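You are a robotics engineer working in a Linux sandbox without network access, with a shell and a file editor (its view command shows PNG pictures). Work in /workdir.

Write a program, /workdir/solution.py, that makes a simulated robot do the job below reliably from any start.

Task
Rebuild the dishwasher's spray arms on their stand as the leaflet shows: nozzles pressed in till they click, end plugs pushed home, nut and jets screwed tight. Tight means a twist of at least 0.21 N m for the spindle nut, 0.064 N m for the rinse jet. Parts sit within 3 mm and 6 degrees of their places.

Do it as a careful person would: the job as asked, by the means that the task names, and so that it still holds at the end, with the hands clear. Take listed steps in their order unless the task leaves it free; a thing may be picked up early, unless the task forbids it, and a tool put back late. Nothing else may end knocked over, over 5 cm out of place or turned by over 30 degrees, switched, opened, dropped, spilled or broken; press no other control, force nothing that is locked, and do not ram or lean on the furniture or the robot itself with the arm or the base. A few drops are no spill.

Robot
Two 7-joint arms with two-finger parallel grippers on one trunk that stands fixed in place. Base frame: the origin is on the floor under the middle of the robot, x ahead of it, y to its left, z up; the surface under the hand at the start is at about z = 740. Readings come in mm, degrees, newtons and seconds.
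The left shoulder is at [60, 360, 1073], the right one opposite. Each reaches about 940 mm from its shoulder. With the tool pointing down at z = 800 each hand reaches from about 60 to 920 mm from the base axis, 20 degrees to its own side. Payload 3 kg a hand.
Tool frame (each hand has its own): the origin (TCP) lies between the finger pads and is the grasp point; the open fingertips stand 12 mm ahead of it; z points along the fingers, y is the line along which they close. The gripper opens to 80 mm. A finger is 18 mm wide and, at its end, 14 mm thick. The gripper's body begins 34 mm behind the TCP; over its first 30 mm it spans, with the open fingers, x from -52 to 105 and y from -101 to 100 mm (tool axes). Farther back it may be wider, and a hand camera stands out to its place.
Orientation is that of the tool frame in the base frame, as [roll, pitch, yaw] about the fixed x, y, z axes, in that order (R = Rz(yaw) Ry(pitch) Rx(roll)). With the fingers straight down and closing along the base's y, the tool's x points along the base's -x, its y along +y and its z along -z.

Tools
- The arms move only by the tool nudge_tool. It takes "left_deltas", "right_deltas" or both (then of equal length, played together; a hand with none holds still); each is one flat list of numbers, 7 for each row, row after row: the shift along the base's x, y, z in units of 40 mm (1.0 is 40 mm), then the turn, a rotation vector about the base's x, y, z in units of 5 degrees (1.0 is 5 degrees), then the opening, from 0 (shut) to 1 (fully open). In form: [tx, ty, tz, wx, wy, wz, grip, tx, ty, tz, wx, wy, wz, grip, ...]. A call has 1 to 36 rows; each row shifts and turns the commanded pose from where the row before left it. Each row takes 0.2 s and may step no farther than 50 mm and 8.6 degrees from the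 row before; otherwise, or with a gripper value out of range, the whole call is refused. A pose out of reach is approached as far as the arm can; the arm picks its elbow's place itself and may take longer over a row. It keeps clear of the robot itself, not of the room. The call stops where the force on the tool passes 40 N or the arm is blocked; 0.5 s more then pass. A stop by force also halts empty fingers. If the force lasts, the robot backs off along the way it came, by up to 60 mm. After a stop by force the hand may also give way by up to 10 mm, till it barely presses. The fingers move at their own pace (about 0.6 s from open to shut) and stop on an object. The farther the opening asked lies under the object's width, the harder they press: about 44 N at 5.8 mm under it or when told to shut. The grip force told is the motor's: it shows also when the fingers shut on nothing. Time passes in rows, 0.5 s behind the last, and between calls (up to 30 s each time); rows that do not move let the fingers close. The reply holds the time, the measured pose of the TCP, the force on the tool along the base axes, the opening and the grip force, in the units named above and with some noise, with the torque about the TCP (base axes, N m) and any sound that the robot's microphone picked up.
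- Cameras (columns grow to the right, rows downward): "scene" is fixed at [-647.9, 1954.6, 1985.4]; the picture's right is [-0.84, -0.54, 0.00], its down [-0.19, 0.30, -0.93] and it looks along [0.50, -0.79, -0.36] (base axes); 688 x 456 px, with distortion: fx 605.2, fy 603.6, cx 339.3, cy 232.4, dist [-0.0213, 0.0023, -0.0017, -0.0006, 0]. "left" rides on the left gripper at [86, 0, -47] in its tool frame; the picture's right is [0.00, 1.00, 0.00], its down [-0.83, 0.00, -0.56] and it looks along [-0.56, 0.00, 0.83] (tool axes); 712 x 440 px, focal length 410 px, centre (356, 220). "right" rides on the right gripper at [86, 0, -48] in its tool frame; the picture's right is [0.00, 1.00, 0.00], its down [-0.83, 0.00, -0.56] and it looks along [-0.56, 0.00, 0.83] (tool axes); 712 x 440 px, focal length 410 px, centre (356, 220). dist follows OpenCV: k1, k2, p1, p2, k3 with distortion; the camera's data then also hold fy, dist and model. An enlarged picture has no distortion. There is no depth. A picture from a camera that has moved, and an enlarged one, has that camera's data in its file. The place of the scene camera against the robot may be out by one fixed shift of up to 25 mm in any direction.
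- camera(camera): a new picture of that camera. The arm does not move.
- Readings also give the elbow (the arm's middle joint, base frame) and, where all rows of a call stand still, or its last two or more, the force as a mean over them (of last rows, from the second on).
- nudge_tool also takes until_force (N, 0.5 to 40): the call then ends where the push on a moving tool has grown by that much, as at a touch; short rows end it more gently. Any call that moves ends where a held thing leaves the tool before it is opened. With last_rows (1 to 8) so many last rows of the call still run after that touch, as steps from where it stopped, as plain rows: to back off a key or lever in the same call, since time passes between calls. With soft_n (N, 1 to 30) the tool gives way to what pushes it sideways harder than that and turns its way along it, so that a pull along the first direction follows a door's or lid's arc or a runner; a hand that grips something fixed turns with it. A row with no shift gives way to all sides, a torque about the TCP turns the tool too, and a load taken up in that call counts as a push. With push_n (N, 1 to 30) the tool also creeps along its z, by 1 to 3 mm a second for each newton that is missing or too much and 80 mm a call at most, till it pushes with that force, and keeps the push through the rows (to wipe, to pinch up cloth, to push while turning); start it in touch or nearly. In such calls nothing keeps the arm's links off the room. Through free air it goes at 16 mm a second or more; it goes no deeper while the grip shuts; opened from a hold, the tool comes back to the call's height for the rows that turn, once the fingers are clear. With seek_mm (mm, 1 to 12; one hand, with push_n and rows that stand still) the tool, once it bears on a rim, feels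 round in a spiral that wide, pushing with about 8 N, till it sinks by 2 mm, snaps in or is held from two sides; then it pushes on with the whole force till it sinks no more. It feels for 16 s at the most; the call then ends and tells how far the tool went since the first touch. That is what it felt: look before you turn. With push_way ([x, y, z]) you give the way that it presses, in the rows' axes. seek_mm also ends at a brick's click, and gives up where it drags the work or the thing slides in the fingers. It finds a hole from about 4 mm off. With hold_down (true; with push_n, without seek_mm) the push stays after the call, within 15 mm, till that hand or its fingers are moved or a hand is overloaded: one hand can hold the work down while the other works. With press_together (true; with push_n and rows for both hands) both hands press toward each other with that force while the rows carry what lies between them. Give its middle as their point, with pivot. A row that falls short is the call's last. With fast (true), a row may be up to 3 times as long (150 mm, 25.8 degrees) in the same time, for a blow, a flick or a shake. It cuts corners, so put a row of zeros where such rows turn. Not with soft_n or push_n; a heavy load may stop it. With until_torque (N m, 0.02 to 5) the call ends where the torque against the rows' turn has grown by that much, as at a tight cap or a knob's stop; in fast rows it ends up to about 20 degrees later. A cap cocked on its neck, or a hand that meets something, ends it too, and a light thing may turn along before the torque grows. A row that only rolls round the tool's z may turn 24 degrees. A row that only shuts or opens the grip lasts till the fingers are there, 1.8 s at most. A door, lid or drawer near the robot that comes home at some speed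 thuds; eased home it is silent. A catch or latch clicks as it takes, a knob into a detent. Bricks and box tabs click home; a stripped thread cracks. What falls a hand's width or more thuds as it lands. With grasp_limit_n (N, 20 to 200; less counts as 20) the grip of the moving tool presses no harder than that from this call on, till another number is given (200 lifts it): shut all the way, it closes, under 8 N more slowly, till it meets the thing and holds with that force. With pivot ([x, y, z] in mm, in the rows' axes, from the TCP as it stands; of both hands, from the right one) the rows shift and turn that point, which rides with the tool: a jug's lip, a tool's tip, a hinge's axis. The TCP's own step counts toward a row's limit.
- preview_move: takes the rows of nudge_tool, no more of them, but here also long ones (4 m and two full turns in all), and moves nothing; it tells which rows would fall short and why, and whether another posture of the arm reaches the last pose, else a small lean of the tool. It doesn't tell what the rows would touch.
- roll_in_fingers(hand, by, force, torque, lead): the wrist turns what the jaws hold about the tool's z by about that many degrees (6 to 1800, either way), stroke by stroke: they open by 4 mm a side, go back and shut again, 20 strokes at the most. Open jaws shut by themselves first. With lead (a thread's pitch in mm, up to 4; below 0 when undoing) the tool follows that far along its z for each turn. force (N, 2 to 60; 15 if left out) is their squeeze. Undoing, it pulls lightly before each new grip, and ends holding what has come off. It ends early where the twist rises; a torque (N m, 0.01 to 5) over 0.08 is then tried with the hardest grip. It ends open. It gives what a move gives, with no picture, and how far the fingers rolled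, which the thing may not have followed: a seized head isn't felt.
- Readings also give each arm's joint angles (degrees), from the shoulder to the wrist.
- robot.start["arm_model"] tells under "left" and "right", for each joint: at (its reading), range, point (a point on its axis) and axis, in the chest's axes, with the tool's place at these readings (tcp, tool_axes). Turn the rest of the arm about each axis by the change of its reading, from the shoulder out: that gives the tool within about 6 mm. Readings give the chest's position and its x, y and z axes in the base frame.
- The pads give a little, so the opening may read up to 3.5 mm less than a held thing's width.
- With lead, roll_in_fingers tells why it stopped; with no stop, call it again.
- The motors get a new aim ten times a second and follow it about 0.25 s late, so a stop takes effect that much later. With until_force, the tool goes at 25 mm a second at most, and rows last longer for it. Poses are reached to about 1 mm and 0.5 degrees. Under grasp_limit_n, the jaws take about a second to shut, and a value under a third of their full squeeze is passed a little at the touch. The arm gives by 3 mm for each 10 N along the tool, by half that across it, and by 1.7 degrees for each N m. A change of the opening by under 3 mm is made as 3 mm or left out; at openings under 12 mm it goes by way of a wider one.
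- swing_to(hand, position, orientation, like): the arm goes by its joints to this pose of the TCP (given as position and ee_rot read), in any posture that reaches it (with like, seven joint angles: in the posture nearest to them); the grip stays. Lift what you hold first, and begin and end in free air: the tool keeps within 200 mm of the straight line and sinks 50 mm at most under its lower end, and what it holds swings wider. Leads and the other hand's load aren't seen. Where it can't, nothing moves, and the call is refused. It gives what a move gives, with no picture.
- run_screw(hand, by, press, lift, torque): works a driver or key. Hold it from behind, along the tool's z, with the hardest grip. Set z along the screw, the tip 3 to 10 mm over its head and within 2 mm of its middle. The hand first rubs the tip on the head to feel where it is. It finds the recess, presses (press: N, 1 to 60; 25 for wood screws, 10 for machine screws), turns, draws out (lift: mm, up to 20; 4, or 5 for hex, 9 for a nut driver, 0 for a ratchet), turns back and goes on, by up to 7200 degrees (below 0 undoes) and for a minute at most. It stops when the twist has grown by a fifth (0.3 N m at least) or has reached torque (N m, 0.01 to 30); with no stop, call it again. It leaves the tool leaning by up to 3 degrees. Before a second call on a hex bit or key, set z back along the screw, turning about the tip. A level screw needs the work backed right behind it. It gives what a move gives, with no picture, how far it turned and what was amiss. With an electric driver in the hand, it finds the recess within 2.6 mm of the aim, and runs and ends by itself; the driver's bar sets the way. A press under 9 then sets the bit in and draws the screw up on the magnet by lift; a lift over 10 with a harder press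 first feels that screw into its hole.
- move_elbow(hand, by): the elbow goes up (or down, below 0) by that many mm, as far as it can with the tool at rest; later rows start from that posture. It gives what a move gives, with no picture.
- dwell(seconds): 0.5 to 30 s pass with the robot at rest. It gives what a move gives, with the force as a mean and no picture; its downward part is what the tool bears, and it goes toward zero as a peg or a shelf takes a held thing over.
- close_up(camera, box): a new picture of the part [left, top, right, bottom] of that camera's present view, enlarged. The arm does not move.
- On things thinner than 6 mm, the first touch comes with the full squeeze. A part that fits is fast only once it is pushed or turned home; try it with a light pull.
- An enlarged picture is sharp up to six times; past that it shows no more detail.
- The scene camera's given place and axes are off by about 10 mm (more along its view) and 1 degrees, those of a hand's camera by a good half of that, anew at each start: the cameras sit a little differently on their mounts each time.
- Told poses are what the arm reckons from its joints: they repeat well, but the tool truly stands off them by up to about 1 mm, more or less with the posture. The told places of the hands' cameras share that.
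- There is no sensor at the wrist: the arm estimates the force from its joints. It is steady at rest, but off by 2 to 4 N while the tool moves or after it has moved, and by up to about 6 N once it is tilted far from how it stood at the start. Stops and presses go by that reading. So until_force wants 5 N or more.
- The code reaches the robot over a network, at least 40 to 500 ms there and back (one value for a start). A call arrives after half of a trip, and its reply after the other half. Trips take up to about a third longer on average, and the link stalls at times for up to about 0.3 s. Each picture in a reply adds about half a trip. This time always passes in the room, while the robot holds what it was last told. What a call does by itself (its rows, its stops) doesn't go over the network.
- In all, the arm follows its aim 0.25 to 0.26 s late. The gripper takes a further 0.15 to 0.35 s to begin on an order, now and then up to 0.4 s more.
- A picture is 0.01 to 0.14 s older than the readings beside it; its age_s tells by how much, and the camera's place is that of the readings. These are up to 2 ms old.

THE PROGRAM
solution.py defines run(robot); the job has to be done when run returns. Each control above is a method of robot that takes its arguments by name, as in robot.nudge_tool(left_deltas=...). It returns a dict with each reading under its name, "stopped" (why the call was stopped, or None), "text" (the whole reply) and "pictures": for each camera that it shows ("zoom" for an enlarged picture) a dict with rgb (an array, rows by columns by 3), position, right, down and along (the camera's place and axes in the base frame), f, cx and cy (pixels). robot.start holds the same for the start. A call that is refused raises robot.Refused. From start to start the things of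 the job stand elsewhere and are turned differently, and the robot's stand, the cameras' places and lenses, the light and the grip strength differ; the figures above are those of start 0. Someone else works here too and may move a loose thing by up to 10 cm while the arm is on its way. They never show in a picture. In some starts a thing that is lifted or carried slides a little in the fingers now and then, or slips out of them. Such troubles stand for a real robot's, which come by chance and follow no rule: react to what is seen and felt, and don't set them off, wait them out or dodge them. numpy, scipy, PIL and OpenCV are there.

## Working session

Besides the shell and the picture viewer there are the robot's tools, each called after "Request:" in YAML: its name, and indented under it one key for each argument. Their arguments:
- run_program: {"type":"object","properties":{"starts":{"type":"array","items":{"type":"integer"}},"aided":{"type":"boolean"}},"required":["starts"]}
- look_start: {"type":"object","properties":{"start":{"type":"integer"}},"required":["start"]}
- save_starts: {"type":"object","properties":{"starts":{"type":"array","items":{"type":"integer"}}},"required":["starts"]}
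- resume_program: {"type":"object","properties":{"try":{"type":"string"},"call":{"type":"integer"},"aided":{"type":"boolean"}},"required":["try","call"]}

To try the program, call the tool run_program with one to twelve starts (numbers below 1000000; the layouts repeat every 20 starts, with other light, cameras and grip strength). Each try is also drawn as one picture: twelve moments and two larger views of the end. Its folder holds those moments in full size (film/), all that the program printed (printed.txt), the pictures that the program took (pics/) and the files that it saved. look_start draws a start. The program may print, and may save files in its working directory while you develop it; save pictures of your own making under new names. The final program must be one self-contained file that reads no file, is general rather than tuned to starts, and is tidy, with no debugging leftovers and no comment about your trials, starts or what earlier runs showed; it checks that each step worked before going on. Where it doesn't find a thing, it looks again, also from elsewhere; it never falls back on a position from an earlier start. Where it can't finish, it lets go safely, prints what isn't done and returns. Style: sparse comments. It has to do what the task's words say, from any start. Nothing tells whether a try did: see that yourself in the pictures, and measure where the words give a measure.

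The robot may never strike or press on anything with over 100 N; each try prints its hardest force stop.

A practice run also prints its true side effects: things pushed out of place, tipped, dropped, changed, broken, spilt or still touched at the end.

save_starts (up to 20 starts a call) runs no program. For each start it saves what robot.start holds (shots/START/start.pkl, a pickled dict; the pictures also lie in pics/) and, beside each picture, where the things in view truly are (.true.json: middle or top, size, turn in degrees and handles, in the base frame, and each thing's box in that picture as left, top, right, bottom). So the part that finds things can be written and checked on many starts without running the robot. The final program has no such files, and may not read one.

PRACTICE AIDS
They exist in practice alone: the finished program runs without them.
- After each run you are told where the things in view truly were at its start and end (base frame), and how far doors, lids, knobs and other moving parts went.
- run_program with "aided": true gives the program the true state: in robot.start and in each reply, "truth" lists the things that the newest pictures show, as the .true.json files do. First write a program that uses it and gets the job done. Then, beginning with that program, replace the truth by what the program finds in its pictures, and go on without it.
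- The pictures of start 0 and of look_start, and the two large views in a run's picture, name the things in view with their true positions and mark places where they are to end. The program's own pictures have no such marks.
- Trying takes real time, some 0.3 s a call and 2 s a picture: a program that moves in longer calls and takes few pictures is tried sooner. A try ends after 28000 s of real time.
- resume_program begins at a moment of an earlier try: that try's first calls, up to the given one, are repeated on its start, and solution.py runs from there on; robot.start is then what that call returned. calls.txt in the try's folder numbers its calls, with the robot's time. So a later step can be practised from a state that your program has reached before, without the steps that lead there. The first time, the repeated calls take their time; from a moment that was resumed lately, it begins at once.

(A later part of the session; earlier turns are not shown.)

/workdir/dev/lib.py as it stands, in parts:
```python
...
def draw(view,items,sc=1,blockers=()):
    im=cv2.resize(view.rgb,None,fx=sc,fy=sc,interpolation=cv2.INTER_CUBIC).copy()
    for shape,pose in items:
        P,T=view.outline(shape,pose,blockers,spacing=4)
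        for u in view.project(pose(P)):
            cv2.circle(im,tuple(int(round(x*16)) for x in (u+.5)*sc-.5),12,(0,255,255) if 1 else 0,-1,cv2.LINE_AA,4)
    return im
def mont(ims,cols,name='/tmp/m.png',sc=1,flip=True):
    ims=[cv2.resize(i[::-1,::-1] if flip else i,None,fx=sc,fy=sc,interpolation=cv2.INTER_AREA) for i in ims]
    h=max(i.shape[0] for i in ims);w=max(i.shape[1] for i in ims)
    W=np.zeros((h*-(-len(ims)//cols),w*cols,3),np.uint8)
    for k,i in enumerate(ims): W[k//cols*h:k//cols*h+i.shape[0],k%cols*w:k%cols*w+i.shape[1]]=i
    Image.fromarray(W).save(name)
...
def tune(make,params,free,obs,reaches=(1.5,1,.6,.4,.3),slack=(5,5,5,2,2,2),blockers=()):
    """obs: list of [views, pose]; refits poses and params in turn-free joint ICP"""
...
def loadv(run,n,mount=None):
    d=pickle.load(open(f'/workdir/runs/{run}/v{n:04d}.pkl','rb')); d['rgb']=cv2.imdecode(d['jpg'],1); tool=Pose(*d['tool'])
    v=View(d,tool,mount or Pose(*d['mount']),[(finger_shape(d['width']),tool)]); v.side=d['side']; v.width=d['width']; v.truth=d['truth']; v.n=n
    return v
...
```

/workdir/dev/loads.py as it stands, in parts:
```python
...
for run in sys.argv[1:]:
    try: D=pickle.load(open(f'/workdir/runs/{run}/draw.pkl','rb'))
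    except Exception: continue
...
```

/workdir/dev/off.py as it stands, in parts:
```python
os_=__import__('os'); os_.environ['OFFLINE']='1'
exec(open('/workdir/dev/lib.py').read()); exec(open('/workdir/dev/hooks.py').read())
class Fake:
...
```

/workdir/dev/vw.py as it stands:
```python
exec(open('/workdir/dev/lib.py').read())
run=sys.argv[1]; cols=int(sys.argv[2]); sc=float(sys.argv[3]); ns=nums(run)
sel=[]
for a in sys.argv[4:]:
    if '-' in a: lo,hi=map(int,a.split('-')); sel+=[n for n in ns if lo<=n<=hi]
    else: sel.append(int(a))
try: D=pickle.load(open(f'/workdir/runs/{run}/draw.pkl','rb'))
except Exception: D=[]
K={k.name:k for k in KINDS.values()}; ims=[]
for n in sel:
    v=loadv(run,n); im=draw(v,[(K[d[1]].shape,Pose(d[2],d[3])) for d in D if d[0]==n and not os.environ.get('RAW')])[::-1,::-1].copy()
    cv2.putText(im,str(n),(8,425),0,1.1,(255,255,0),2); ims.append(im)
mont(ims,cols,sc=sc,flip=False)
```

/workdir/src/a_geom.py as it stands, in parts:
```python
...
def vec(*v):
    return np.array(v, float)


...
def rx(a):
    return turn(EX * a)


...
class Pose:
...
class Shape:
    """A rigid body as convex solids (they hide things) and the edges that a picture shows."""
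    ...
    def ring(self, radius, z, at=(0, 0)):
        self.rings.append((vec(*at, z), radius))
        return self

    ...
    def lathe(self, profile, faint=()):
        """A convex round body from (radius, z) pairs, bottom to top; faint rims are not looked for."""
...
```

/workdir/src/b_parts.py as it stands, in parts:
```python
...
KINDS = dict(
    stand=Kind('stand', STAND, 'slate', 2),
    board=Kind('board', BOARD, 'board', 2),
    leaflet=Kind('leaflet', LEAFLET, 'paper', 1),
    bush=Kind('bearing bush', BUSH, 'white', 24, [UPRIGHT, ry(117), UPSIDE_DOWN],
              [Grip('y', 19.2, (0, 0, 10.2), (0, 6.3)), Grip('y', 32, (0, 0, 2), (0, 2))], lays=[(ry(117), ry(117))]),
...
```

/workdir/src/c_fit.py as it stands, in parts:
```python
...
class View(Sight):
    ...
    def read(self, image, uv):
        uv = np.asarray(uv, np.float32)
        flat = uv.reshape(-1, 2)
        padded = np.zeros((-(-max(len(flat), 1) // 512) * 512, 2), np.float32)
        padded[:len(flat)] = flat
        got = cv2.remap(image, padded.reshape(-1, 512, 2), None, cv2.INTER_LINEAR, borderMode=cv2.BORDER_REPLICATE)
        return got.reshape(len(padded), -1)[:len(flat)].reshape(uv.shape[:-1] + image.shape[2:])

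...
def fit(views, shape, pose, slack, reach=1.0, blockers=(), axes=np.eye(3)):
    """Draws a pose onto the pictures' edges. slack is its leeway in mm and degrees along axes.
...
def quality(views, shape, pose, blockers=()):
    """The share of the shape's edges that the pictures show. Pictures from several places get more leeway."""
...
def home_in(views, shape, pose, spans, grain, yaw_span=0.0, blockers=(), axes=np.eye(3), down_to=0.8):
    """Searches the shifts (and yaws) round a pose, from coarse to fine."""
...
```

```bash
cd /workdir; W=200 dev/lg 026_start18 400 | grep -v "hyp\|preview" | head -50; python3 dev/vw.py 026_start18 4 0.6 420-445
```

```text
[401 675s] sight 401 board [-0.24 -0.05 -0.01  0.    0.   -0.03] 0.82
[401 675s] sight 401 end plug [  3.35   4.33   3.31 -11.3    6.42   0.78] 0.54
[402 675s] sight 402 end plug [-0.72 -0.75 -3.38 11.36 -6.32  0.22] 0.48
[407 682s]   . nudge_tool {'left_deltas': 7, 'until_force': 9} [673.3, 329.7, 773.6] [-179.9, 0.0, 60.9] F[-0.9, 0.8, 2.1] T[-0.19, -0.14, 0.12] w50.2 g0.1 q[-16, 40, 18, 110, -22, 33, -102]
[412 689s] grip end plug 35.3 36 [-0.1  -0.33  0.16  0.1   0.18  0.2 ]
[413 689s] load 413 end plug [-0.04  0.23 -0.04 -0.    0.    0.  ] 0.51 35.3
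[416 696s] sight 416 stand [0. 0. 0. 0. 0. 0.] None
[418 698s] load 418 end plug [-0.07 -0.21 -0.23  0.   -0.   -0.  ] 0.57 35.3
[419 698s] sight 419 stand [0. 0. 0. 0. 0. 0.] None
[419 698s] sight 419 wash arm [ 0.76 -1.43  0.09  0.   -0.    0.33] 0.8
[420 698s] mouth 420 wash arm [-0.04 -0.03  0.05  0.    0.    0.  ] 0.85
[422 702s] over [-0.12  0.19  0.19  0.07  0.03  0.13] [-1.6  0.9  1.3]
[423 706s]   . nudge_tool {'left_deltas': 15, 'until_force': 6} [507.3, -185.1, 788.0] [-180.0, -0.2, 73.7] F[-1.3, -1.2, -1.4] T[0.02, -0.21, -0.05] w35.3 g42.5 q[32, 52, 23, 86, -25, 47, -42]
[423 706s] advance 1 6 False 1.9 [-1.3 -1.2 -1.4] False
[424 709s]   . nudge_tool {'left_deltas': 10, 'until_force': 11} [508.0, -179.0, 788.7] [180.0, 0.1, 73.7] F[-2.7, -9.6, -2.2] T[0.0, -0.16, 0.09] w35.3 g43.2 q[31, 52, 23, 88, -25, 46, -42]
[424 709s] advance -8 11 False -4.1 [-2.7 -9.6 -2.2] False
[428 712s] sight 428 wash arm [ 0.05 -0.78  0.1  -0.    0.   -0.49] 0.53
[429 712s] inspect 429 end plug [-2.38 -7.71  0.03  0.13 -0.01 -0.21] 8.1 0.41 0.62
[431 716s] sight 431 stand [ 0.87 -0.45  0.04 -0.    0.   -0.44] 0.71
[432 716s] sight 432 wash arm [-1.48 -1.31  0.04 -0.   -0.    0.47] 0.64
[433 716s] inspect 433 end plug [-2.12 -7.43  0.05  0.31  0.02 -0.51] 7.7 0.37 0.19
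[435 721s] sight 435 stand [-0.02 -0.2  -0.   -0.    0.    0.08] 0.72
[436 721s] sight 436 wash arm [-0.06 -0.14  0.02  0.    0.   -0.04] 0.72
[437 721s] inspect 437 end plug [ 0.25  0.33 -0.    0.04  0.17 -0.17] -0.4 0.3 0.62
[439 728s] sight 439 stand [-0.51  0.44  0.02  0.    0.    0.24] 0.79
[440 728s] sight 440 wash arm [-0.31 -1.41  0.03  0.    0.   -0.06] 0.68
[441 728s] inspect 441 end plug [-1.66 -5.43  0.08  0.13 -0.21 -0.35] 5.7 0.37 0.27
[441 728s] TROUBLE the end plug is not in its place
[447 743s] sight 447 stand [ 0.29  0.11  0.01 -0.    0.   -0.12] 0.77
[447 743s] sight 447 board [-0.21  0.35  0.    0.    0.   -0.09] 0.83
[447 743s] sight 447 thrust ring [-0.09  0.12 -0.    0.    0.    0.  ] 0.78
[447 743s] sight 447 rinse jet [-0.35 -0.29  0.    0.    0.    3.45] 0.61
[447 743s] sight 447 rinse jet [-0.53 -0.59  0.    0.    0.    0.41] 0.62
[447 743s] sight 447 spindle nut [-0.39  0.24  0.    0.    0.    0.  ] 0.65
[449 752s] sight 447 stand [-0.03  0.09  0.   -0.   -0.   -0.01] 0.82
[449 752s] sight 447 board [-0.02  0.    0.01  0.    0.   -0.  ] 0.83
[449 752s] sight 447 thrust ring [-0.01  0.01 -0.    0.    0.    0.  ] 0.78
[449 752s] sight 447 rinse jet [ 0.04 -0.05  0.    0.    0.   -0.26] 0.72
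[449 752s] sight 447 rinse jet [0.06 0.02 0.   0.   0.   0.28] 0.65
[449 752s] sight 447 spindle nut [ 0.04 -0.05 -0.    0.    0.    0.  ] 0.65
[451 766s] sight 447 stand [-0.15 -0.31  0.02 -0.   -0.    0.03] 0.81
[451 766s] sight 447 board [ 0.05  0.01 -0.    0.    0.    0.03] 0.85
[451 766s] sight 447 thrust ring [-0.02 -0.03 -0.    0.    0.    0.  ] 0.86
[451 766s] sight 447 rinse jet [-0.05  0.02 -0.    0.    0.   -0.15] 0.72
[451 766s] sight 447 rinse jet [ 0.01 -0.   -0.    0.    0.    0.39] 0.62
[451 766s] sight 451 square coupling [ 0.12  0.66  0.01  0.    0.   -1.7 ] 0.78
[451 766s] sight 447 spindle nut [-0.16  0.13  0.    0.    0.    0.  ] 0.74
[473 806s] sight 461 stand [-1.06  0.08 -0.03 -0.   -0.   -0.02] 0.76
[473 806s] sight 453 board [ 0.32 -0.17 -0.02  0.    0.    0.06] 0.9
[473 806s] sight 465 board [ 0.1  -0.48  0.08  0.    0.    0.05] 0.84
```

View /tmp/m.png

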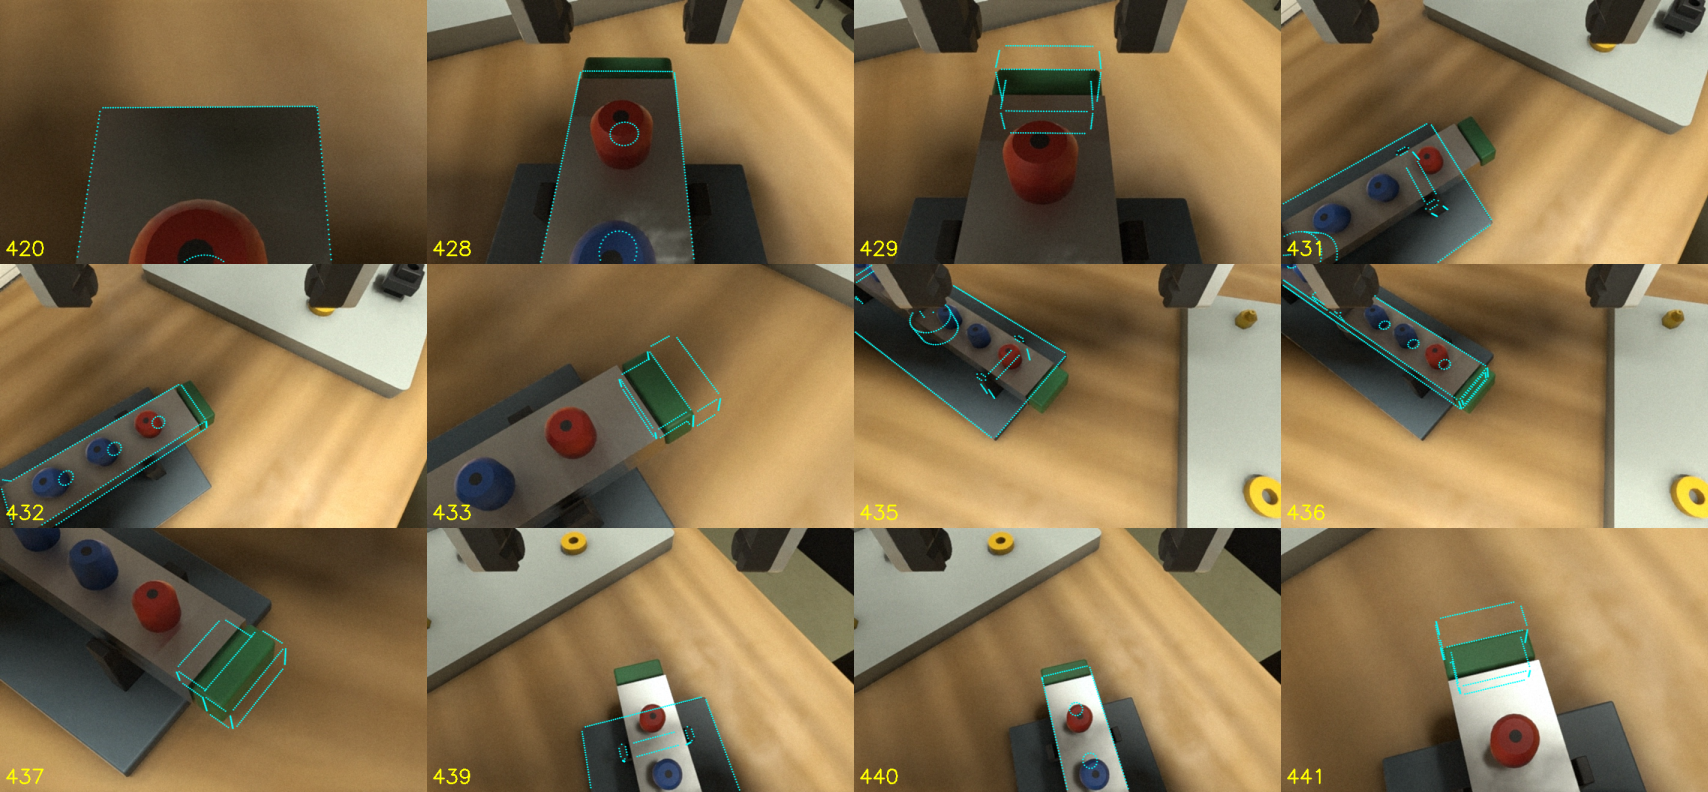

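```bash
cd /workdir; W=230 dev/lg 026_start9 640 | grep -v "hyp\|preview" | head -32; echo; W=230 dev/lg 026_start13 55 | grep -v "hyp\|preview" | head -50;  echo; W=230 dev/lg 026_start12 660 | grep -v "hyp\|preview" | head -40
```

```text
[640 1102s] grip spindle nut 29.2 31.7 [ 0.42 -0.57 -0.8  -0.02  0.36  0.  ]
[641 1102s] load 641 spindle nut [-0.    0.06 -0.06 -0.    0.    0.  ] 0.54 29.2
[644 1109s] sight 644 stand [-0.11  0.18  0.07  0.    0.   -0.11] 0.73
[646 1111s] load 646 spindle nut [-6.27  0.19 -7.91  0.01 10.86 -0.  ] 0.56 29.2
[647 1111s] sight 647 stand [-0.04 -0.12  0.06 -0.    0.   -0.02] 0.73
[648 1111s] mouth 648 stand [ 0.23 -0.06  0.    0.    0.    0.  ] 0.73
[653 1120s] over [-0.35  0.72  1.03  0.19  0.01 -0.06] [-2.6 -1.9 20.8]
[654 1122s]   . nudge_tool {'right_deltas': 19, 'until_force': 6} [597.7, -67.1, 856.2] [179.8, 10.4, 152.4] F[-0.4, -1.1, 1.3] T[0.43, -0.03, 0.02] w29.2 g28.4 q[8, 29, 22, 116, -34, 35, 82] stopped in row 4 (right hand): the for
[654 1122s] advance -3 6 True 15.0 [-0.4 -1.1  1.3] False
[658 1126s] sight 658 stand [ 0.13 -0.22 -0.06 -0.   -0.    0.  ] 0.72
[659 1126s] inspect 659 spindle nut [-0.23 -0.03  1.78  0.11  0.    0.  ] 1.8 0.24 0.34
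[661 1130s] sight 661 stand [-0.21  0.43 -0.01 -0.   -0.   -0.04] 0.77
[662 1130s] sight 662 stand [-0.04 -0.01 -0.01 -0.    0.    0.01] 0.77
[663 1130s] inspect 663 spindle nut [ 0.13 -0.02 -1.48  0.02 -0.03  0.  ] -1.5 0.24 0.14
[665 1134s] sight 665 stand [-0.29 -0.19 -0.01  0.   -0.   -0.03] 0.77
[666 1134s] sight 666 stand [ 0.01  0.06 -0.01 -0.   -0.    0.  ] 0.77
[667 1134s] inspect 667 spindle nut [-0.12 -0.21 -1.52  0.04 -0.15  0.  ] -1.5 0.21 0.14
[669 1141s] sight 669 stand [ 0.46  0.18  0.03  0.   -0.    0.05] 0.77
[670 1141s] sight 670 stand [ 0.07  0.04  0.03 -0.   -0.    0.  ] 0.77
[671 1141s] inspect 671 spindle nut [-0.04 -0.06 -1.55 -0.11  0.08  0.  ] -1.5 0.31 0.17
[671 1141s] TROUBLE the spindle nut is not in its place
[674 1147s] found spindle nut [ 479.5 -103.7  739.7] z[0. 0. 1.] yaw 0.0 0.65
[674 1147s] plan spindle nut left 3.2 final [ 479.52 -103.67  739.7 ] [-0. -0.] [604.23 -69.86 835.94] [32. -0.] [-0.    0.   19.05] 31.7 7.0
[680 1166s] sight 680 stand [0. 0. 0. 0. 0. 0.] None
[680 1166s] sight 680 spindle nut [-1.43  0.29 -0.01  0.    0.    0.  ] 0.43
[681 1166s] sight 681 spindle nut [-0.25  0.03  0.04  0.    0.    0.  ] 0.46
[686 1174s]   . nudge_tool {'left_deltas': 7, 'until_force': 9} [476.8, -104.0, 758.1] [179.7, -0.3, -179.6] F[-0.6, -1.3, -0.9] T[0.07, -0.29, 0.05] w46.0 g0.1 q[23, 46, 25, 106, -32, 35, 68]
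[690 1179s] grip spindle nut 31.0 31.7 [ 0.17  0.05 -0.38 -0.2  -0.1   0.4 ]
[691 1179s] load 691 spindle nut [-0.04 -0.12 -0.27  0.   -0.   -0.  ] 0.65 31.0
[694 1184s] sight 694 stand [-1.18  0.16 -0.01  0.   -0.   -0.16] 0.74
[696 1186s] load 696 spindle nut [-0.03 -0.01 -0.05 -0.    0.   -0.  ] 0.58 31.0
[697 1186s] sight 697 stand [-0.2  -0.09 -0.02 -0.    0.    0.01] 0.74

[56 129s] grip bearing bush 18.2 19.2 [ 0.12 -0.36  0.48  0.14 -0.14 -0.  ]
[57 129s] load 57 bearing bush [ 0.12  0.16  0.1   0.   -0.   -0.  ] 0.73 18.2
[60 135s] sight 60 stand [ 0.62  0.43  0.02  0.    0.   -0.12] 0.73
[62 137s] load 62 bearing bush [ 0.08  0.01 -0.06  0.    0.   -0.  ] 0.72 18.2
[63 137s] sight 63 stand [ 0.11  0.09  0.01  0.   -0.   -0.01] 0.74
[64 137s] mouth 64 stand [ 0.71 -0.06  0.01  0.    0.    0.  ] 0.62
[66 141s] over [ 0.13 -0.05  0.15  0.17 -0.23  0.07] [ 0.9 -1.1 -0.7]
[67 143s]   . nudge_tool {'left_deltas': 8, 'until_force': 7} [609.5, 6.6, 861.6] [179.9, -37.2, -154.7] F[1.2, -1.1, -0.6] T[-0.05, -0.04, 0.01] w18.2 g27.1 q[11, 49, 19, 78, 14, 78, 46]
[67 143s] advance 71 7 False 71.6 [ 1.2 -1.1 -0.6] False
[68 145s]   . nudge_tool {'left_deltas': 20, 'until_force': 7} [609.5, 6.6, 853.1] [179.9, -37.2, -154.7] F[1.5, -1.0, -0.1] T[0.16, 0.07, -0.02] w18.2 g26.6 q[11, 50, 19, 78, 14, 78, 46] stopped in row 5 (left hand): the force on
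[68 145s] advance 14 7 True 63.1 [ 1.5 -1.  -0.1] False
[70 153s]   . nudge_tool {'left_deltas': 4, 'push_n': 9, 'push_way': [-0.0, -0.0, -1.0], 'seek_mm': 3} [609.0, 6.3, 789.7] [-179.9, -37.3, -154.9] F[0.5, -1.2, 0.2] T[0.25, -0.05, -0.09] w17.9 g27.4 q[12, 57, 18, 76, 14, 73, 44] t
[71 154s]   . nudge_tool {'left_deltas': 4, 'until_force': 7} [609.0, 6.4, 789.7] [-179.9, -37.3, -154.9] F[0.5, -1.2, 0.2] T[0.25, -0.05, -0.08] w17.9 g27.1 q[12, 57, 18, 76, 14, 73, 44] stopped in row 4 (left hand): the force on
[71 154s] advance -5 7 True -0.3 [ 0.5 -1.2  0.2] False
[75 158s] sight 75 stand [-0.99 -0.18 -0.04 -0.    0.   -0.  ] 0.67
[76 158s] inspect 76 bearing bush [ 0.57 -0.11  2.45  0.15 -0.54 -0.  ] 2.4 0.57 0.92
[76 158s] TRUTH [('spray arm stand', [605.0, 5.0, 793.0], 175.0, 0), ('bearing bush', [605.0, 5.0, 779.0], -120.0, 0), ('steel wash arm', [632.0, 319.0, 774.0], -4.0, 0)]
[76 158s] plan bearing bush right 4.7 final [604.66   4.83 772.52] [-35.  38.] [604.66   4.83 770.08] [-35.  38.] [ 3.95  0.   19.46] 19.2 7.0
[82 174s] sight 82 stand [-1.16 -0.23 -0.04 -0.   -0.    0.49] 0.75
[82 174s] sight 82 bearing bush [-2.98  0.58 -0.    0.    0.    0.  ] 0.34
[84 178s] sight 84 board [-3.42  0.07  0.    0.    0.    0.4 ] 0.88
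[84 178s] sight 84 blue nozzle [-2.92 -0.46  0.    0.    0.    0.  ] 0.75
[84 178s] sight 84 blue nozzle [-3.25 -0.23 -0.    0.   -0.    8.82] 0.69
[84 178s] sight 82 blue nozzle [-2.01 -0.02 -0.   -0.   -0.    5.8 ] 0.77
[84 178s] sight 82 blue nozzle [-1.77  1.03 -0.   -0.    0.   -0.69] 0.77
[84 178s] sight 84 red nozzle [-3.2  -0.8  -0.    0.    0.    3.26] 0.77
[84 178s] sight 84 red nozzle [-2.47 -0.69 -0.    0.    0.    0.  ] 0.68
[84 178s] sight 84 end plug [-3.46  0.4   0.    0.    0.   -2.29] 0.78
[84 178s] sight 84 thrust ring [ 1.76 -1.25 -0.    0.    0.    0.  ] 0.85
[84 178s] found stand [603.5   4.6 740. ] z[0. 0. 1.] yaw 175.6 0.84
[84 178s] plan bearing bush right 5.0 final [603.47   4.59 772.43] [-34.  37.] [603.46   4.57 769.98] [-34.  38.] [ 3.95  0.   19.46] 19.2 7.0
[88 188s] sight 88 stand [ 0.01  0.18 -0.07  0.    0.   -0.01] 0.75
[88 188s] sight 88 bearing bush [-2.07  2.15  0.    0.    0.    0.  ] 0.35
[90 193s] sight 90 board [ 0.05  0.08 -0.    0.    0.   -0.01] 0.87
[90 193s] sight 90 blue nozzle [0.11 0.15 0.   0.   0.   0.  ] 0.72
[90 193s] sight 90 blue nozzle [ 0.03  0.34 -0.   -0.    0.   -0.91] 0.65
[90 193s] sight 88 blue nozzle [-0.    0.04 -0.    0.    0.   -0.34] 0.77
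[90 193s] sight 88 blue nozzle [-0.1  -0.02 -0.    0.    0.   -0.2 ] 0.77
[90 193s] sight 90 red nozzle [0.02 0.11 0.   0.   0.   0.03] 0.8
[90 193s] sight 90 red nozzle [0.07 0.07 0.   0.   0.   0.  ] 0.66
[90 193s] sight 90 end plug [-0.14 -0.01 -0.    0.    0.    0.55] 0.82
[90 193s] sight 90 thrust ring [-0.24  0.66 -0.    0.    0.    0.  ] 0.83
[90 193s] found stand [603.5   4.7 739.9] z[0. 0. 1.] yaw 175.6 0.84
[90 193s] plan bearing bush left 4.8 final [603.47   4.75 772.37] [11. 37.] [603.46   4.74 769.93] [11. 38.] [ 3.95  0.   19.46] 19.2 7.0
[96 210s] sight 96 stand [ 1.48  0.21 -0.01  0.    0.   -0.41] 0.73
[96 210s] sight 96 bearing bush [ 5.17 -2.35  0.    0.    0.    0.  ] 0.25
[98 215s] sight 98 blue nozzle [ 3.11 -0.13 -0.    0.    0.    0.  ] 0.53
[98 215s] sight 96 blue nozzle [ 3.29  0.66 -0.01 -0.    0.   -7.08] 0.78
[98 215s] sight 96 blue nozzle [ 2.63  0.11  0.01  0.    0.   -1.14] 0.76
[98 215s] sight 98 blue nozzle [ 2.21 -1.11  0.    0.    0.   -3.4 ] 0.55

[660 1127s] sight 660 board [ 2.04  1.21 -0.    0.    0.   -0.45] 0.87
[660 1127s] sight 660 thrust ring [ 0.06 -0.19 -0.01  0.    0.    0.  ] 0.38
[664 1139s] sight 660 board [-0.28  0.25 -0.03  0.    0.    0.23] 0.86
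[664 1139s] sight 664 rinse jet [-1.67 -0.53  0.    0.    0.   -0.11] 0.62
[664 1139s] sight 664 rinse jet [-1.86  0.94  0.    0.    0.    3.16] 0.64
[664 1139s] sight 664 spindle nut [0.84 1.28 0.   0.   0.   0.  ] 0.51
[664 1139s] found thrust ring [ 467.  -304.2  759.8] z[0. 0. 1.] yaw 0.0 0.83
[664 1139s] plan thrust ring left 3.3 final [ 466.97 -304.2   759.79] [30.  0.] [515.58  -7.74 827.9 ] [37.  0.] [-0.    0.   13.75] 28 7.0
[670 1154s] sight 670 board [ 2.71  0.53 -0.    0.    0.   -0.23] 0.87
[670 1154s] sight 670 thrust ring [-0.28 -0.09 -0.01  0.    0.    0.  ] 0.32
[674 1166s] sight 670 board [-2.55 -0.55  0.04  0.    0.    0.2 ] 0.85
[674 1166s] sight 674 rinse jet [ 0.39  0.13  0.    0.    0.   -0.08] 0.6
[674 1166s] sight 674 rinse jet [ 0.39 -0.07  0.    0.    0.    3.3 ] 0.55
[674 1166s] sight 674 spindle nut [ 0.41 -0.21  0.    0.    0.    0.  ] 0.5
[674 1166s] found thrust ring [ 466.7 -304.3  759.8] z[0. 0. 1.] yaw 0.0 0.84
[674 1166s] plan thrust ring left 3.3 final [ 466.67 -304.3   759.79] [30. -0.] [515.58  -7.74 827.9 ] [37.  0.] [-0.    0.   13.75] 28 7.0
[680 1181s] sight 680 board [-0.02  0.06  0.    0.    0.   -0.21] 0.87
[680 1181s] sight 680 thrust ring [ 0.19  0.38 -0.01  0.    0.    0.  ] 0.3
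[684 1193s] sight 680 board [-0.27  0.12  0.04  0.    0.    0.2 ] 0.86
[684 1193s] sight 684 rinse jet [-0.26  0.25  0.    0.    0.   -0.05] 0.6
[684 1193s] sight 684 rinse jet [-0.28  0.03  0.    0.    0.   -0.22] 0.59
[684 1193s] sight 684 spindle nut [-0.59  0.48  0.    0.    0.    0.  ] 0.48
[684 1193s] found thrust ring [ 466.7 -303.9  759.8] z[0. 0. 1.] yaw 0.0 0.83
[684 1193s] plan thrust ring left 3.3 final [ 466.72 -303.94  759.8 ] [30. -0.] [515.58  -7.74 827.9 ] [37.  0.] [-0.    0.   13.75] 28 7.0
[690 1208s] sight 690 board [ 0.68 -0.04 -0.    0.    0.   -0.22] 0.87
[690 1208s] sight 690 thrust ring [-0.19 -0.11 -0.    0.    0.    0.  ] 0.37
[694 1220s] sight 690 board [-0.59 -0.03  0.07  0.    0.    0.21] 0.86
[694 1220s] sight 694 rinse jet [-0.29 -0.11  0.    0.    0.    0.02] 0.58
[694 1220s] sight 694 rinse jet [-0.14 -0.09  0.    0.    0.   -3.48] 0.64
[694 1220s] sight 694 spindle nut [ 0.56 -0.62 -0.    0.    0.    0.  ] 0.61
[694 1220s] found thrust ring [ 466.5 -304.1  759.8] z[0. 0. 1.] yaw 0.0 0.84
[694 1220s] plan thrust ring left 3.3 final [ 466.45 -304.09  759.82] [30. -0.] [515.58  -7.74 827.9 ] [37.  0.] [-0.    0.   13.75] 28 7.0
[700 1235s] sight 700 board [ 0.02 -0.06 -0.    0.    0.   -0.2 ] 0.87
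[700 1235s] sight 700 thrust ring [0.28 0.11 0.01 0.   0.   0.  ] 0.3
[704 1248s] sight 700 board [-0.01  0.13  0.07  0.    0.    0.19] 0.86
[704 1248s] sight 704 rinse jet [ 0.33 -0.04  0.    0.    0.   -0.04] 0.65
[704 1248s] sight 704 rinse jet [0.17 0.17 0.   0.   0.   3.23] 0.57
[704 1248s] sight 704 spindle nut [-0.02  0.16 -0.    0.    0.    0.  ] 0.61
[704 1248s] found thrust ring [ 466.7 -304.   759.8] z[0. 0. 1.] yaw 0.0 0.83
[704 1248s] plan thrust ring left 3.3 final [ 466.69 -304.    759.82] [30. -0.] [515.58  -7.74 827.9 ] [22.  0.] [-0.    0.   13.75] 28 7.0
```

```bash
cd /workdir; python3 - <<'E'
exec(open('/workdir/dev/lib.py').read())
K={k.name:k for k in KINDS.values()}; ims=[]
for run,ns in (('026_start13',(76,82,88,96)),('026_start12',(660,670)),('026_start9',(641,646,691))):
  D=pickle.load(open(f'/workdir/runs/{run}/draw.pkl','rb'))
  for n in ns:
    v=loadv(run,n); im=draw(v,[(K[d[1]].shape,Pose(d[2],d[3])) for d in D if d[0]==n and d[1] not in('stand','board')])[::-1,::-1].copy()
    cv2.putText(im,str(n),(8,425),0,1.1,(255,255,0),2); ims.append(im)
mont(ims,3,sc=.8,flip=False)
E
```

```text
(no output)
```

View /tmp/m.png

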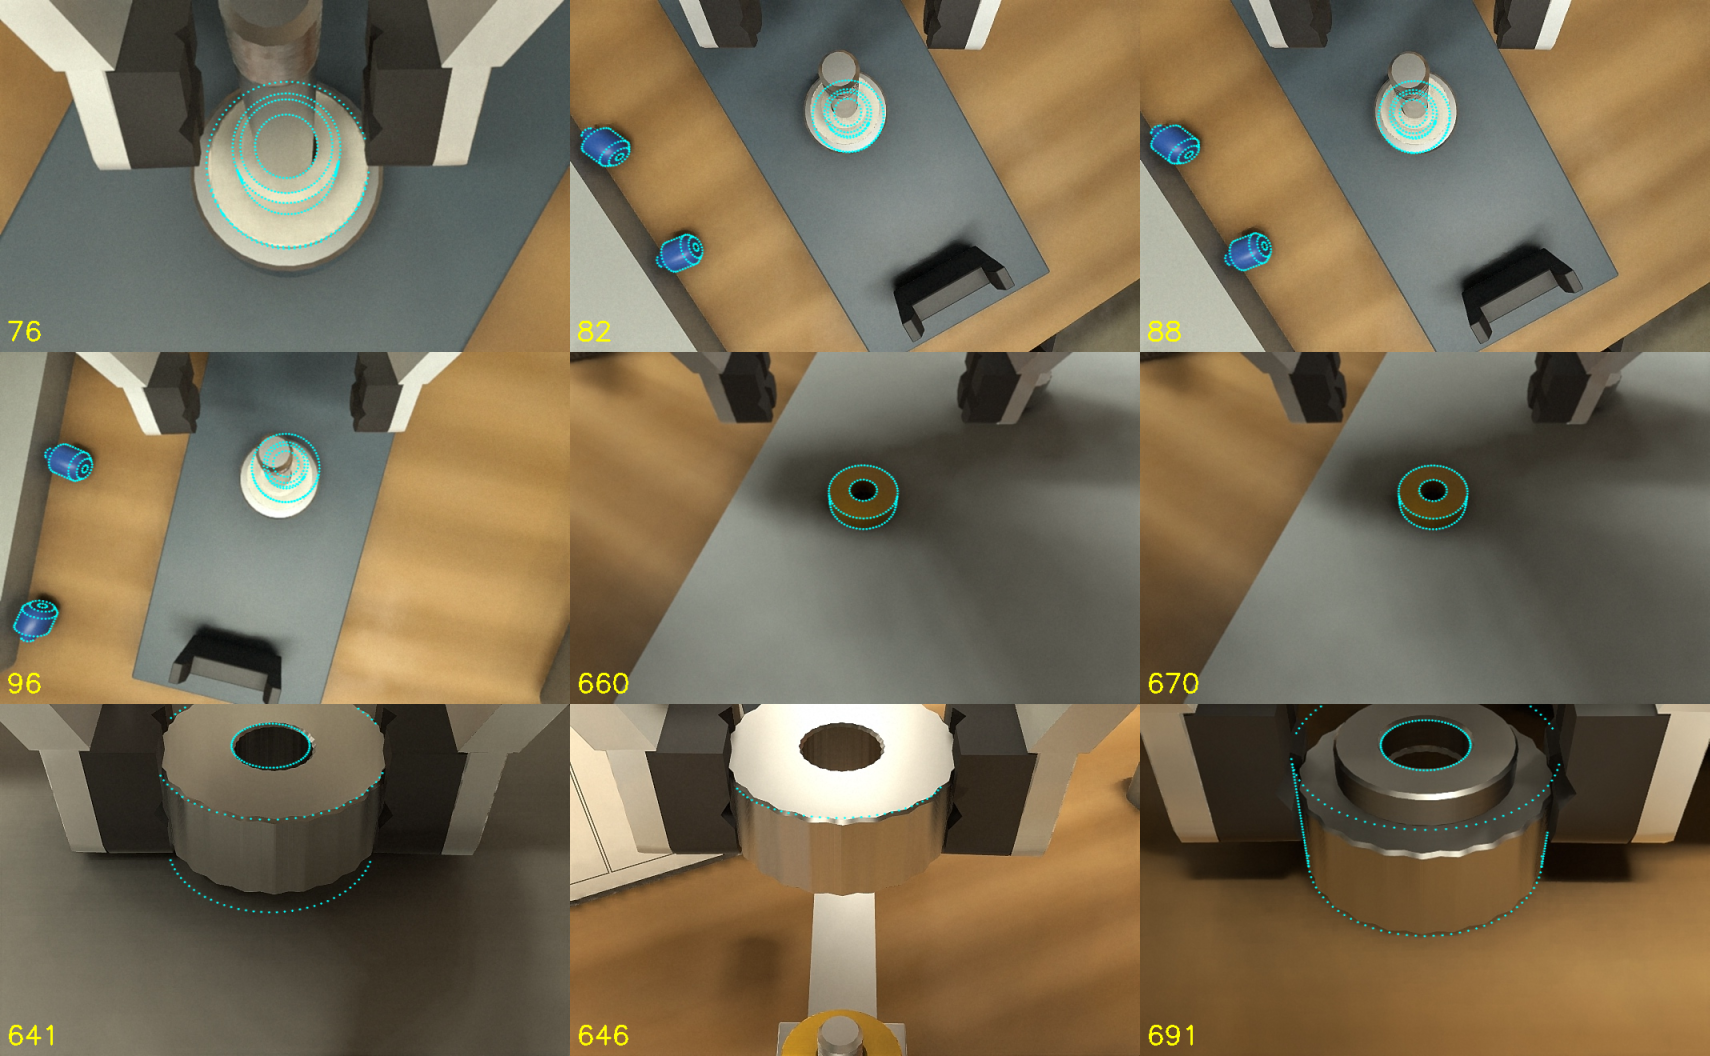

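```bash
cd /workdir; python3 - <<'E'
exec(open('/workdir/dev/lib.py').read())
print([t for t in loadv('026_start9',691).truth if 'nut' in t['name']], [t for t in loadv('026_start9',641).truth if 'nut' in t['name']])
ims=[]
for run in ('026_start9','026_start11','026_start14','026_start15','026_start19'):
  D=pickle.load(open(f'/workdir/runs/{run}/draw.pkl','rb'))
  ns=sorted({d[0] for d in D if d[1]=='spindle nut'})
  ns=[n for n in ns if loadv(run,n).f>600]
  print(run,ns)
  for n in ns[:2]+ns[-2:]:
    v=loadv(run,n); im=v.rgb[::-1,::-1].copy()
    cv2.putText(im,run[9:]+' '+str(n),(8,425),0,1.1,(255,255,0),2); ims.append(im)
mont(ims,4,sc=.6,flip=False)
E
```

```text
[{'name': 'spindle nut', 'centre': [479.0, -103.0, 748.0], 'size': [32.0, 32.0, 16.0], 'yaw': 142.0, 'tilt': 180, 'foot_top_z': [740.0, 756.0]}] [{'name': 'spindle nut', 'centre': [629.0, -425.0, 768.0], 'size': [32.0, 32.0, 16.0], 'yaw': -97.0, 'tilt': 0, 'foot_top_z': [760.0, 776.0]}]
026_start9 [632, 641, 646, 659, 663, 667, 671, 681, 691, 696, 707, 710, 713, 716, 719, 722, 725, 728, 735, 744, 748, 751, 754, 757, 760, 763, 766, 769, 774, 784, 788, 791, 794, 797, 800, 803, 806, 809, 814, 823, 827, 830, 833, 836, 839, 842, 845, 848, 859, 867, 871, 874, 877, 880, 883, 886, 889, 892, 897, 905, 909, 912, 915, 918, 921, 924, 927, 930, 935, 940, 944, 947, 950, 953, 956, 959, 962, 965, 970, 977, 981, 984, 987, 990, 993, 996, 999, 1002, 1007, 1018, 1022, 1025, 1030, 1041, 1045, 1048, 1051, 1054, 1057, 1060, 1063, 1066, 1077, 1085, 1089, 1092, 1095, 1098, 1101, 1104, 1107, 1110]
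026_start11 [756, 763, 768, 781, 785, 789, 793]
026_start14 [717, 725, 730, 738, 741, 744, 747]
026_start15 [744, 753, 758, 766, 769, 772, 775]
026_start19 [1058, 1064, 1069, 1080, 1083, 1086, 1089]
```

View /tmp/m.png

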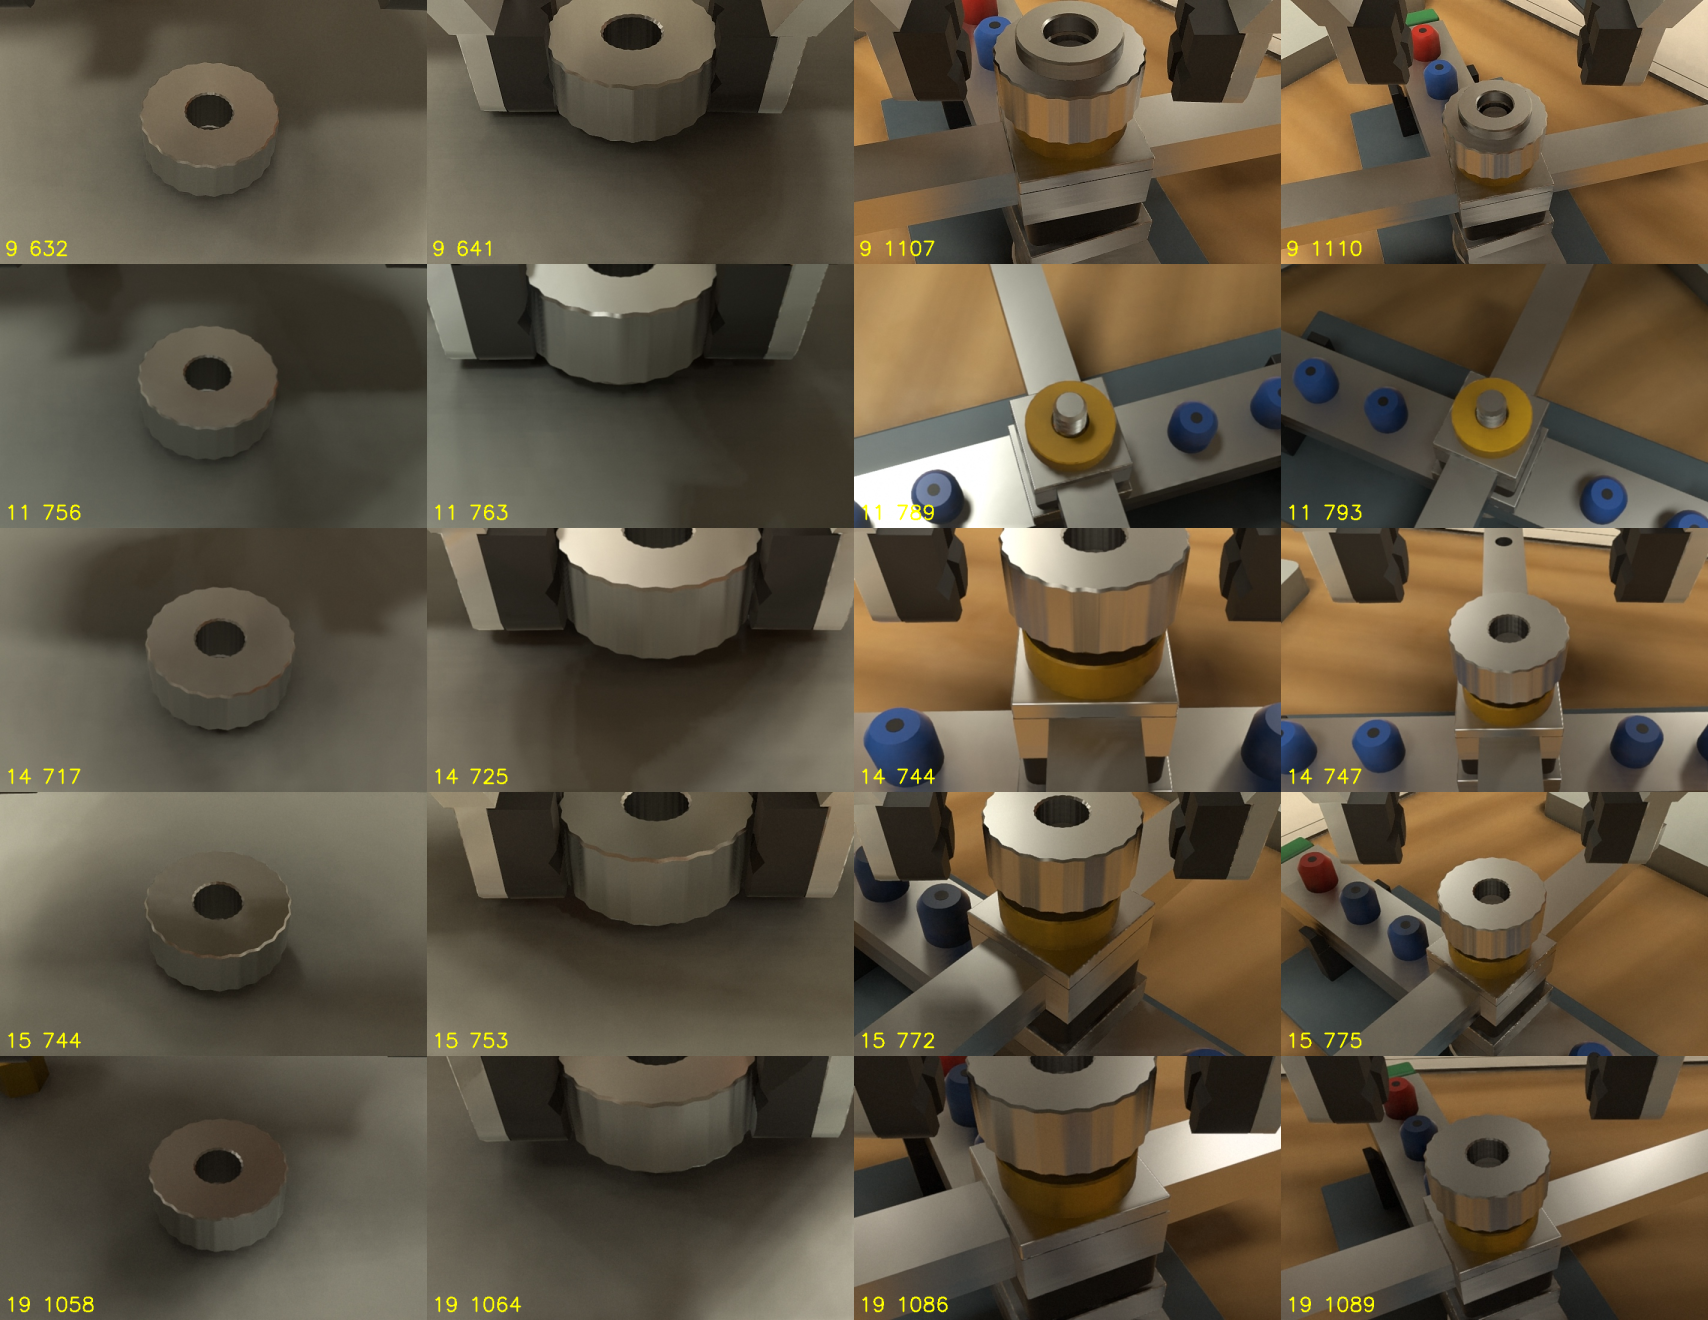

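```bash
cd /workdir; python3 - <<'E'
exec(open('/workdir/dev/lib.py').read())
def make(r,h,R,top,hole,hole2,c): return Shape().lathe([(r,c),(r,h)],faint=[1]).lathe([(R,h),(R,top)]).ring(hole,top).ring(hole2,0)
obs=[]
for run,ns in (('026_start9',(632,641,646,681,691,696,1107,1110)),('026_start14',(717,725,741,744,747)),('026_start15',(744,753,772,775)),('026_start19',(1058,1086,1089))):
  for n in ns:
    v=loadv(run,n); t=[t for t in v.truth if 'nut' in t['name']][0]
    R=rx(t['tilt']) if t['tilt']>90 else np.eye(3); p=Pose(vec(*t['centre'])-R@(0,0,8),R)
    S=make(11,4,15.7,15.7,5.3,5.5,.3)
    p=home_in([v],S,p,(3,3,0),1); p,m=fit([v],S,p,(1,1,.3,0,0,0)); obs.append([[v],p]); print(n,round(m,2),end='; ')
P=tune(make,dict(r=11,h=4,R=15.7,top=15.7,hole=5.3,hole2=5.5,c=.3),['r','h','R','hole','hole2','c'],obs,slack=(1,1,.3,.01,.01,.01))
S=make(**P); print([round(quality(v,S,p),2) for v,p in obs])
mont([draw(v[0],[(S,p)]) for v,p in obs[:12]],4,sc=.6)
E
```

```text
632 0.68; 641 0.75; 646 0.65; 681 0.67; 691 0.71; 696 0.72; 1107 0.7; 1110 0.66; 717 0.66; 725 0.69; 741 0.68; 744 0.69; 747 0.62; 744 0.64; 753 0.69; 772 0.7; 775 0.66; 1058 0.64; 1086 0.73; 1089 0.65; {'r': (10.96, 0.02), 'h': (4.05, 0.03), 'R': (15.7, 0.02), 'hole': (5.31, 0.03), 'hole2': (5.31, 0.03), 'c': (-0.02, 0.03)}
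[0.69, 0.76, 0.63, 0.72, 0.79, 0.69, 0.72, 0.67, 0.67, 0.71, 0.68, 0.69, 0.62, 0.64, 0.7, 0.71, 0.67, 0.64, 0.72, 0.65]
```

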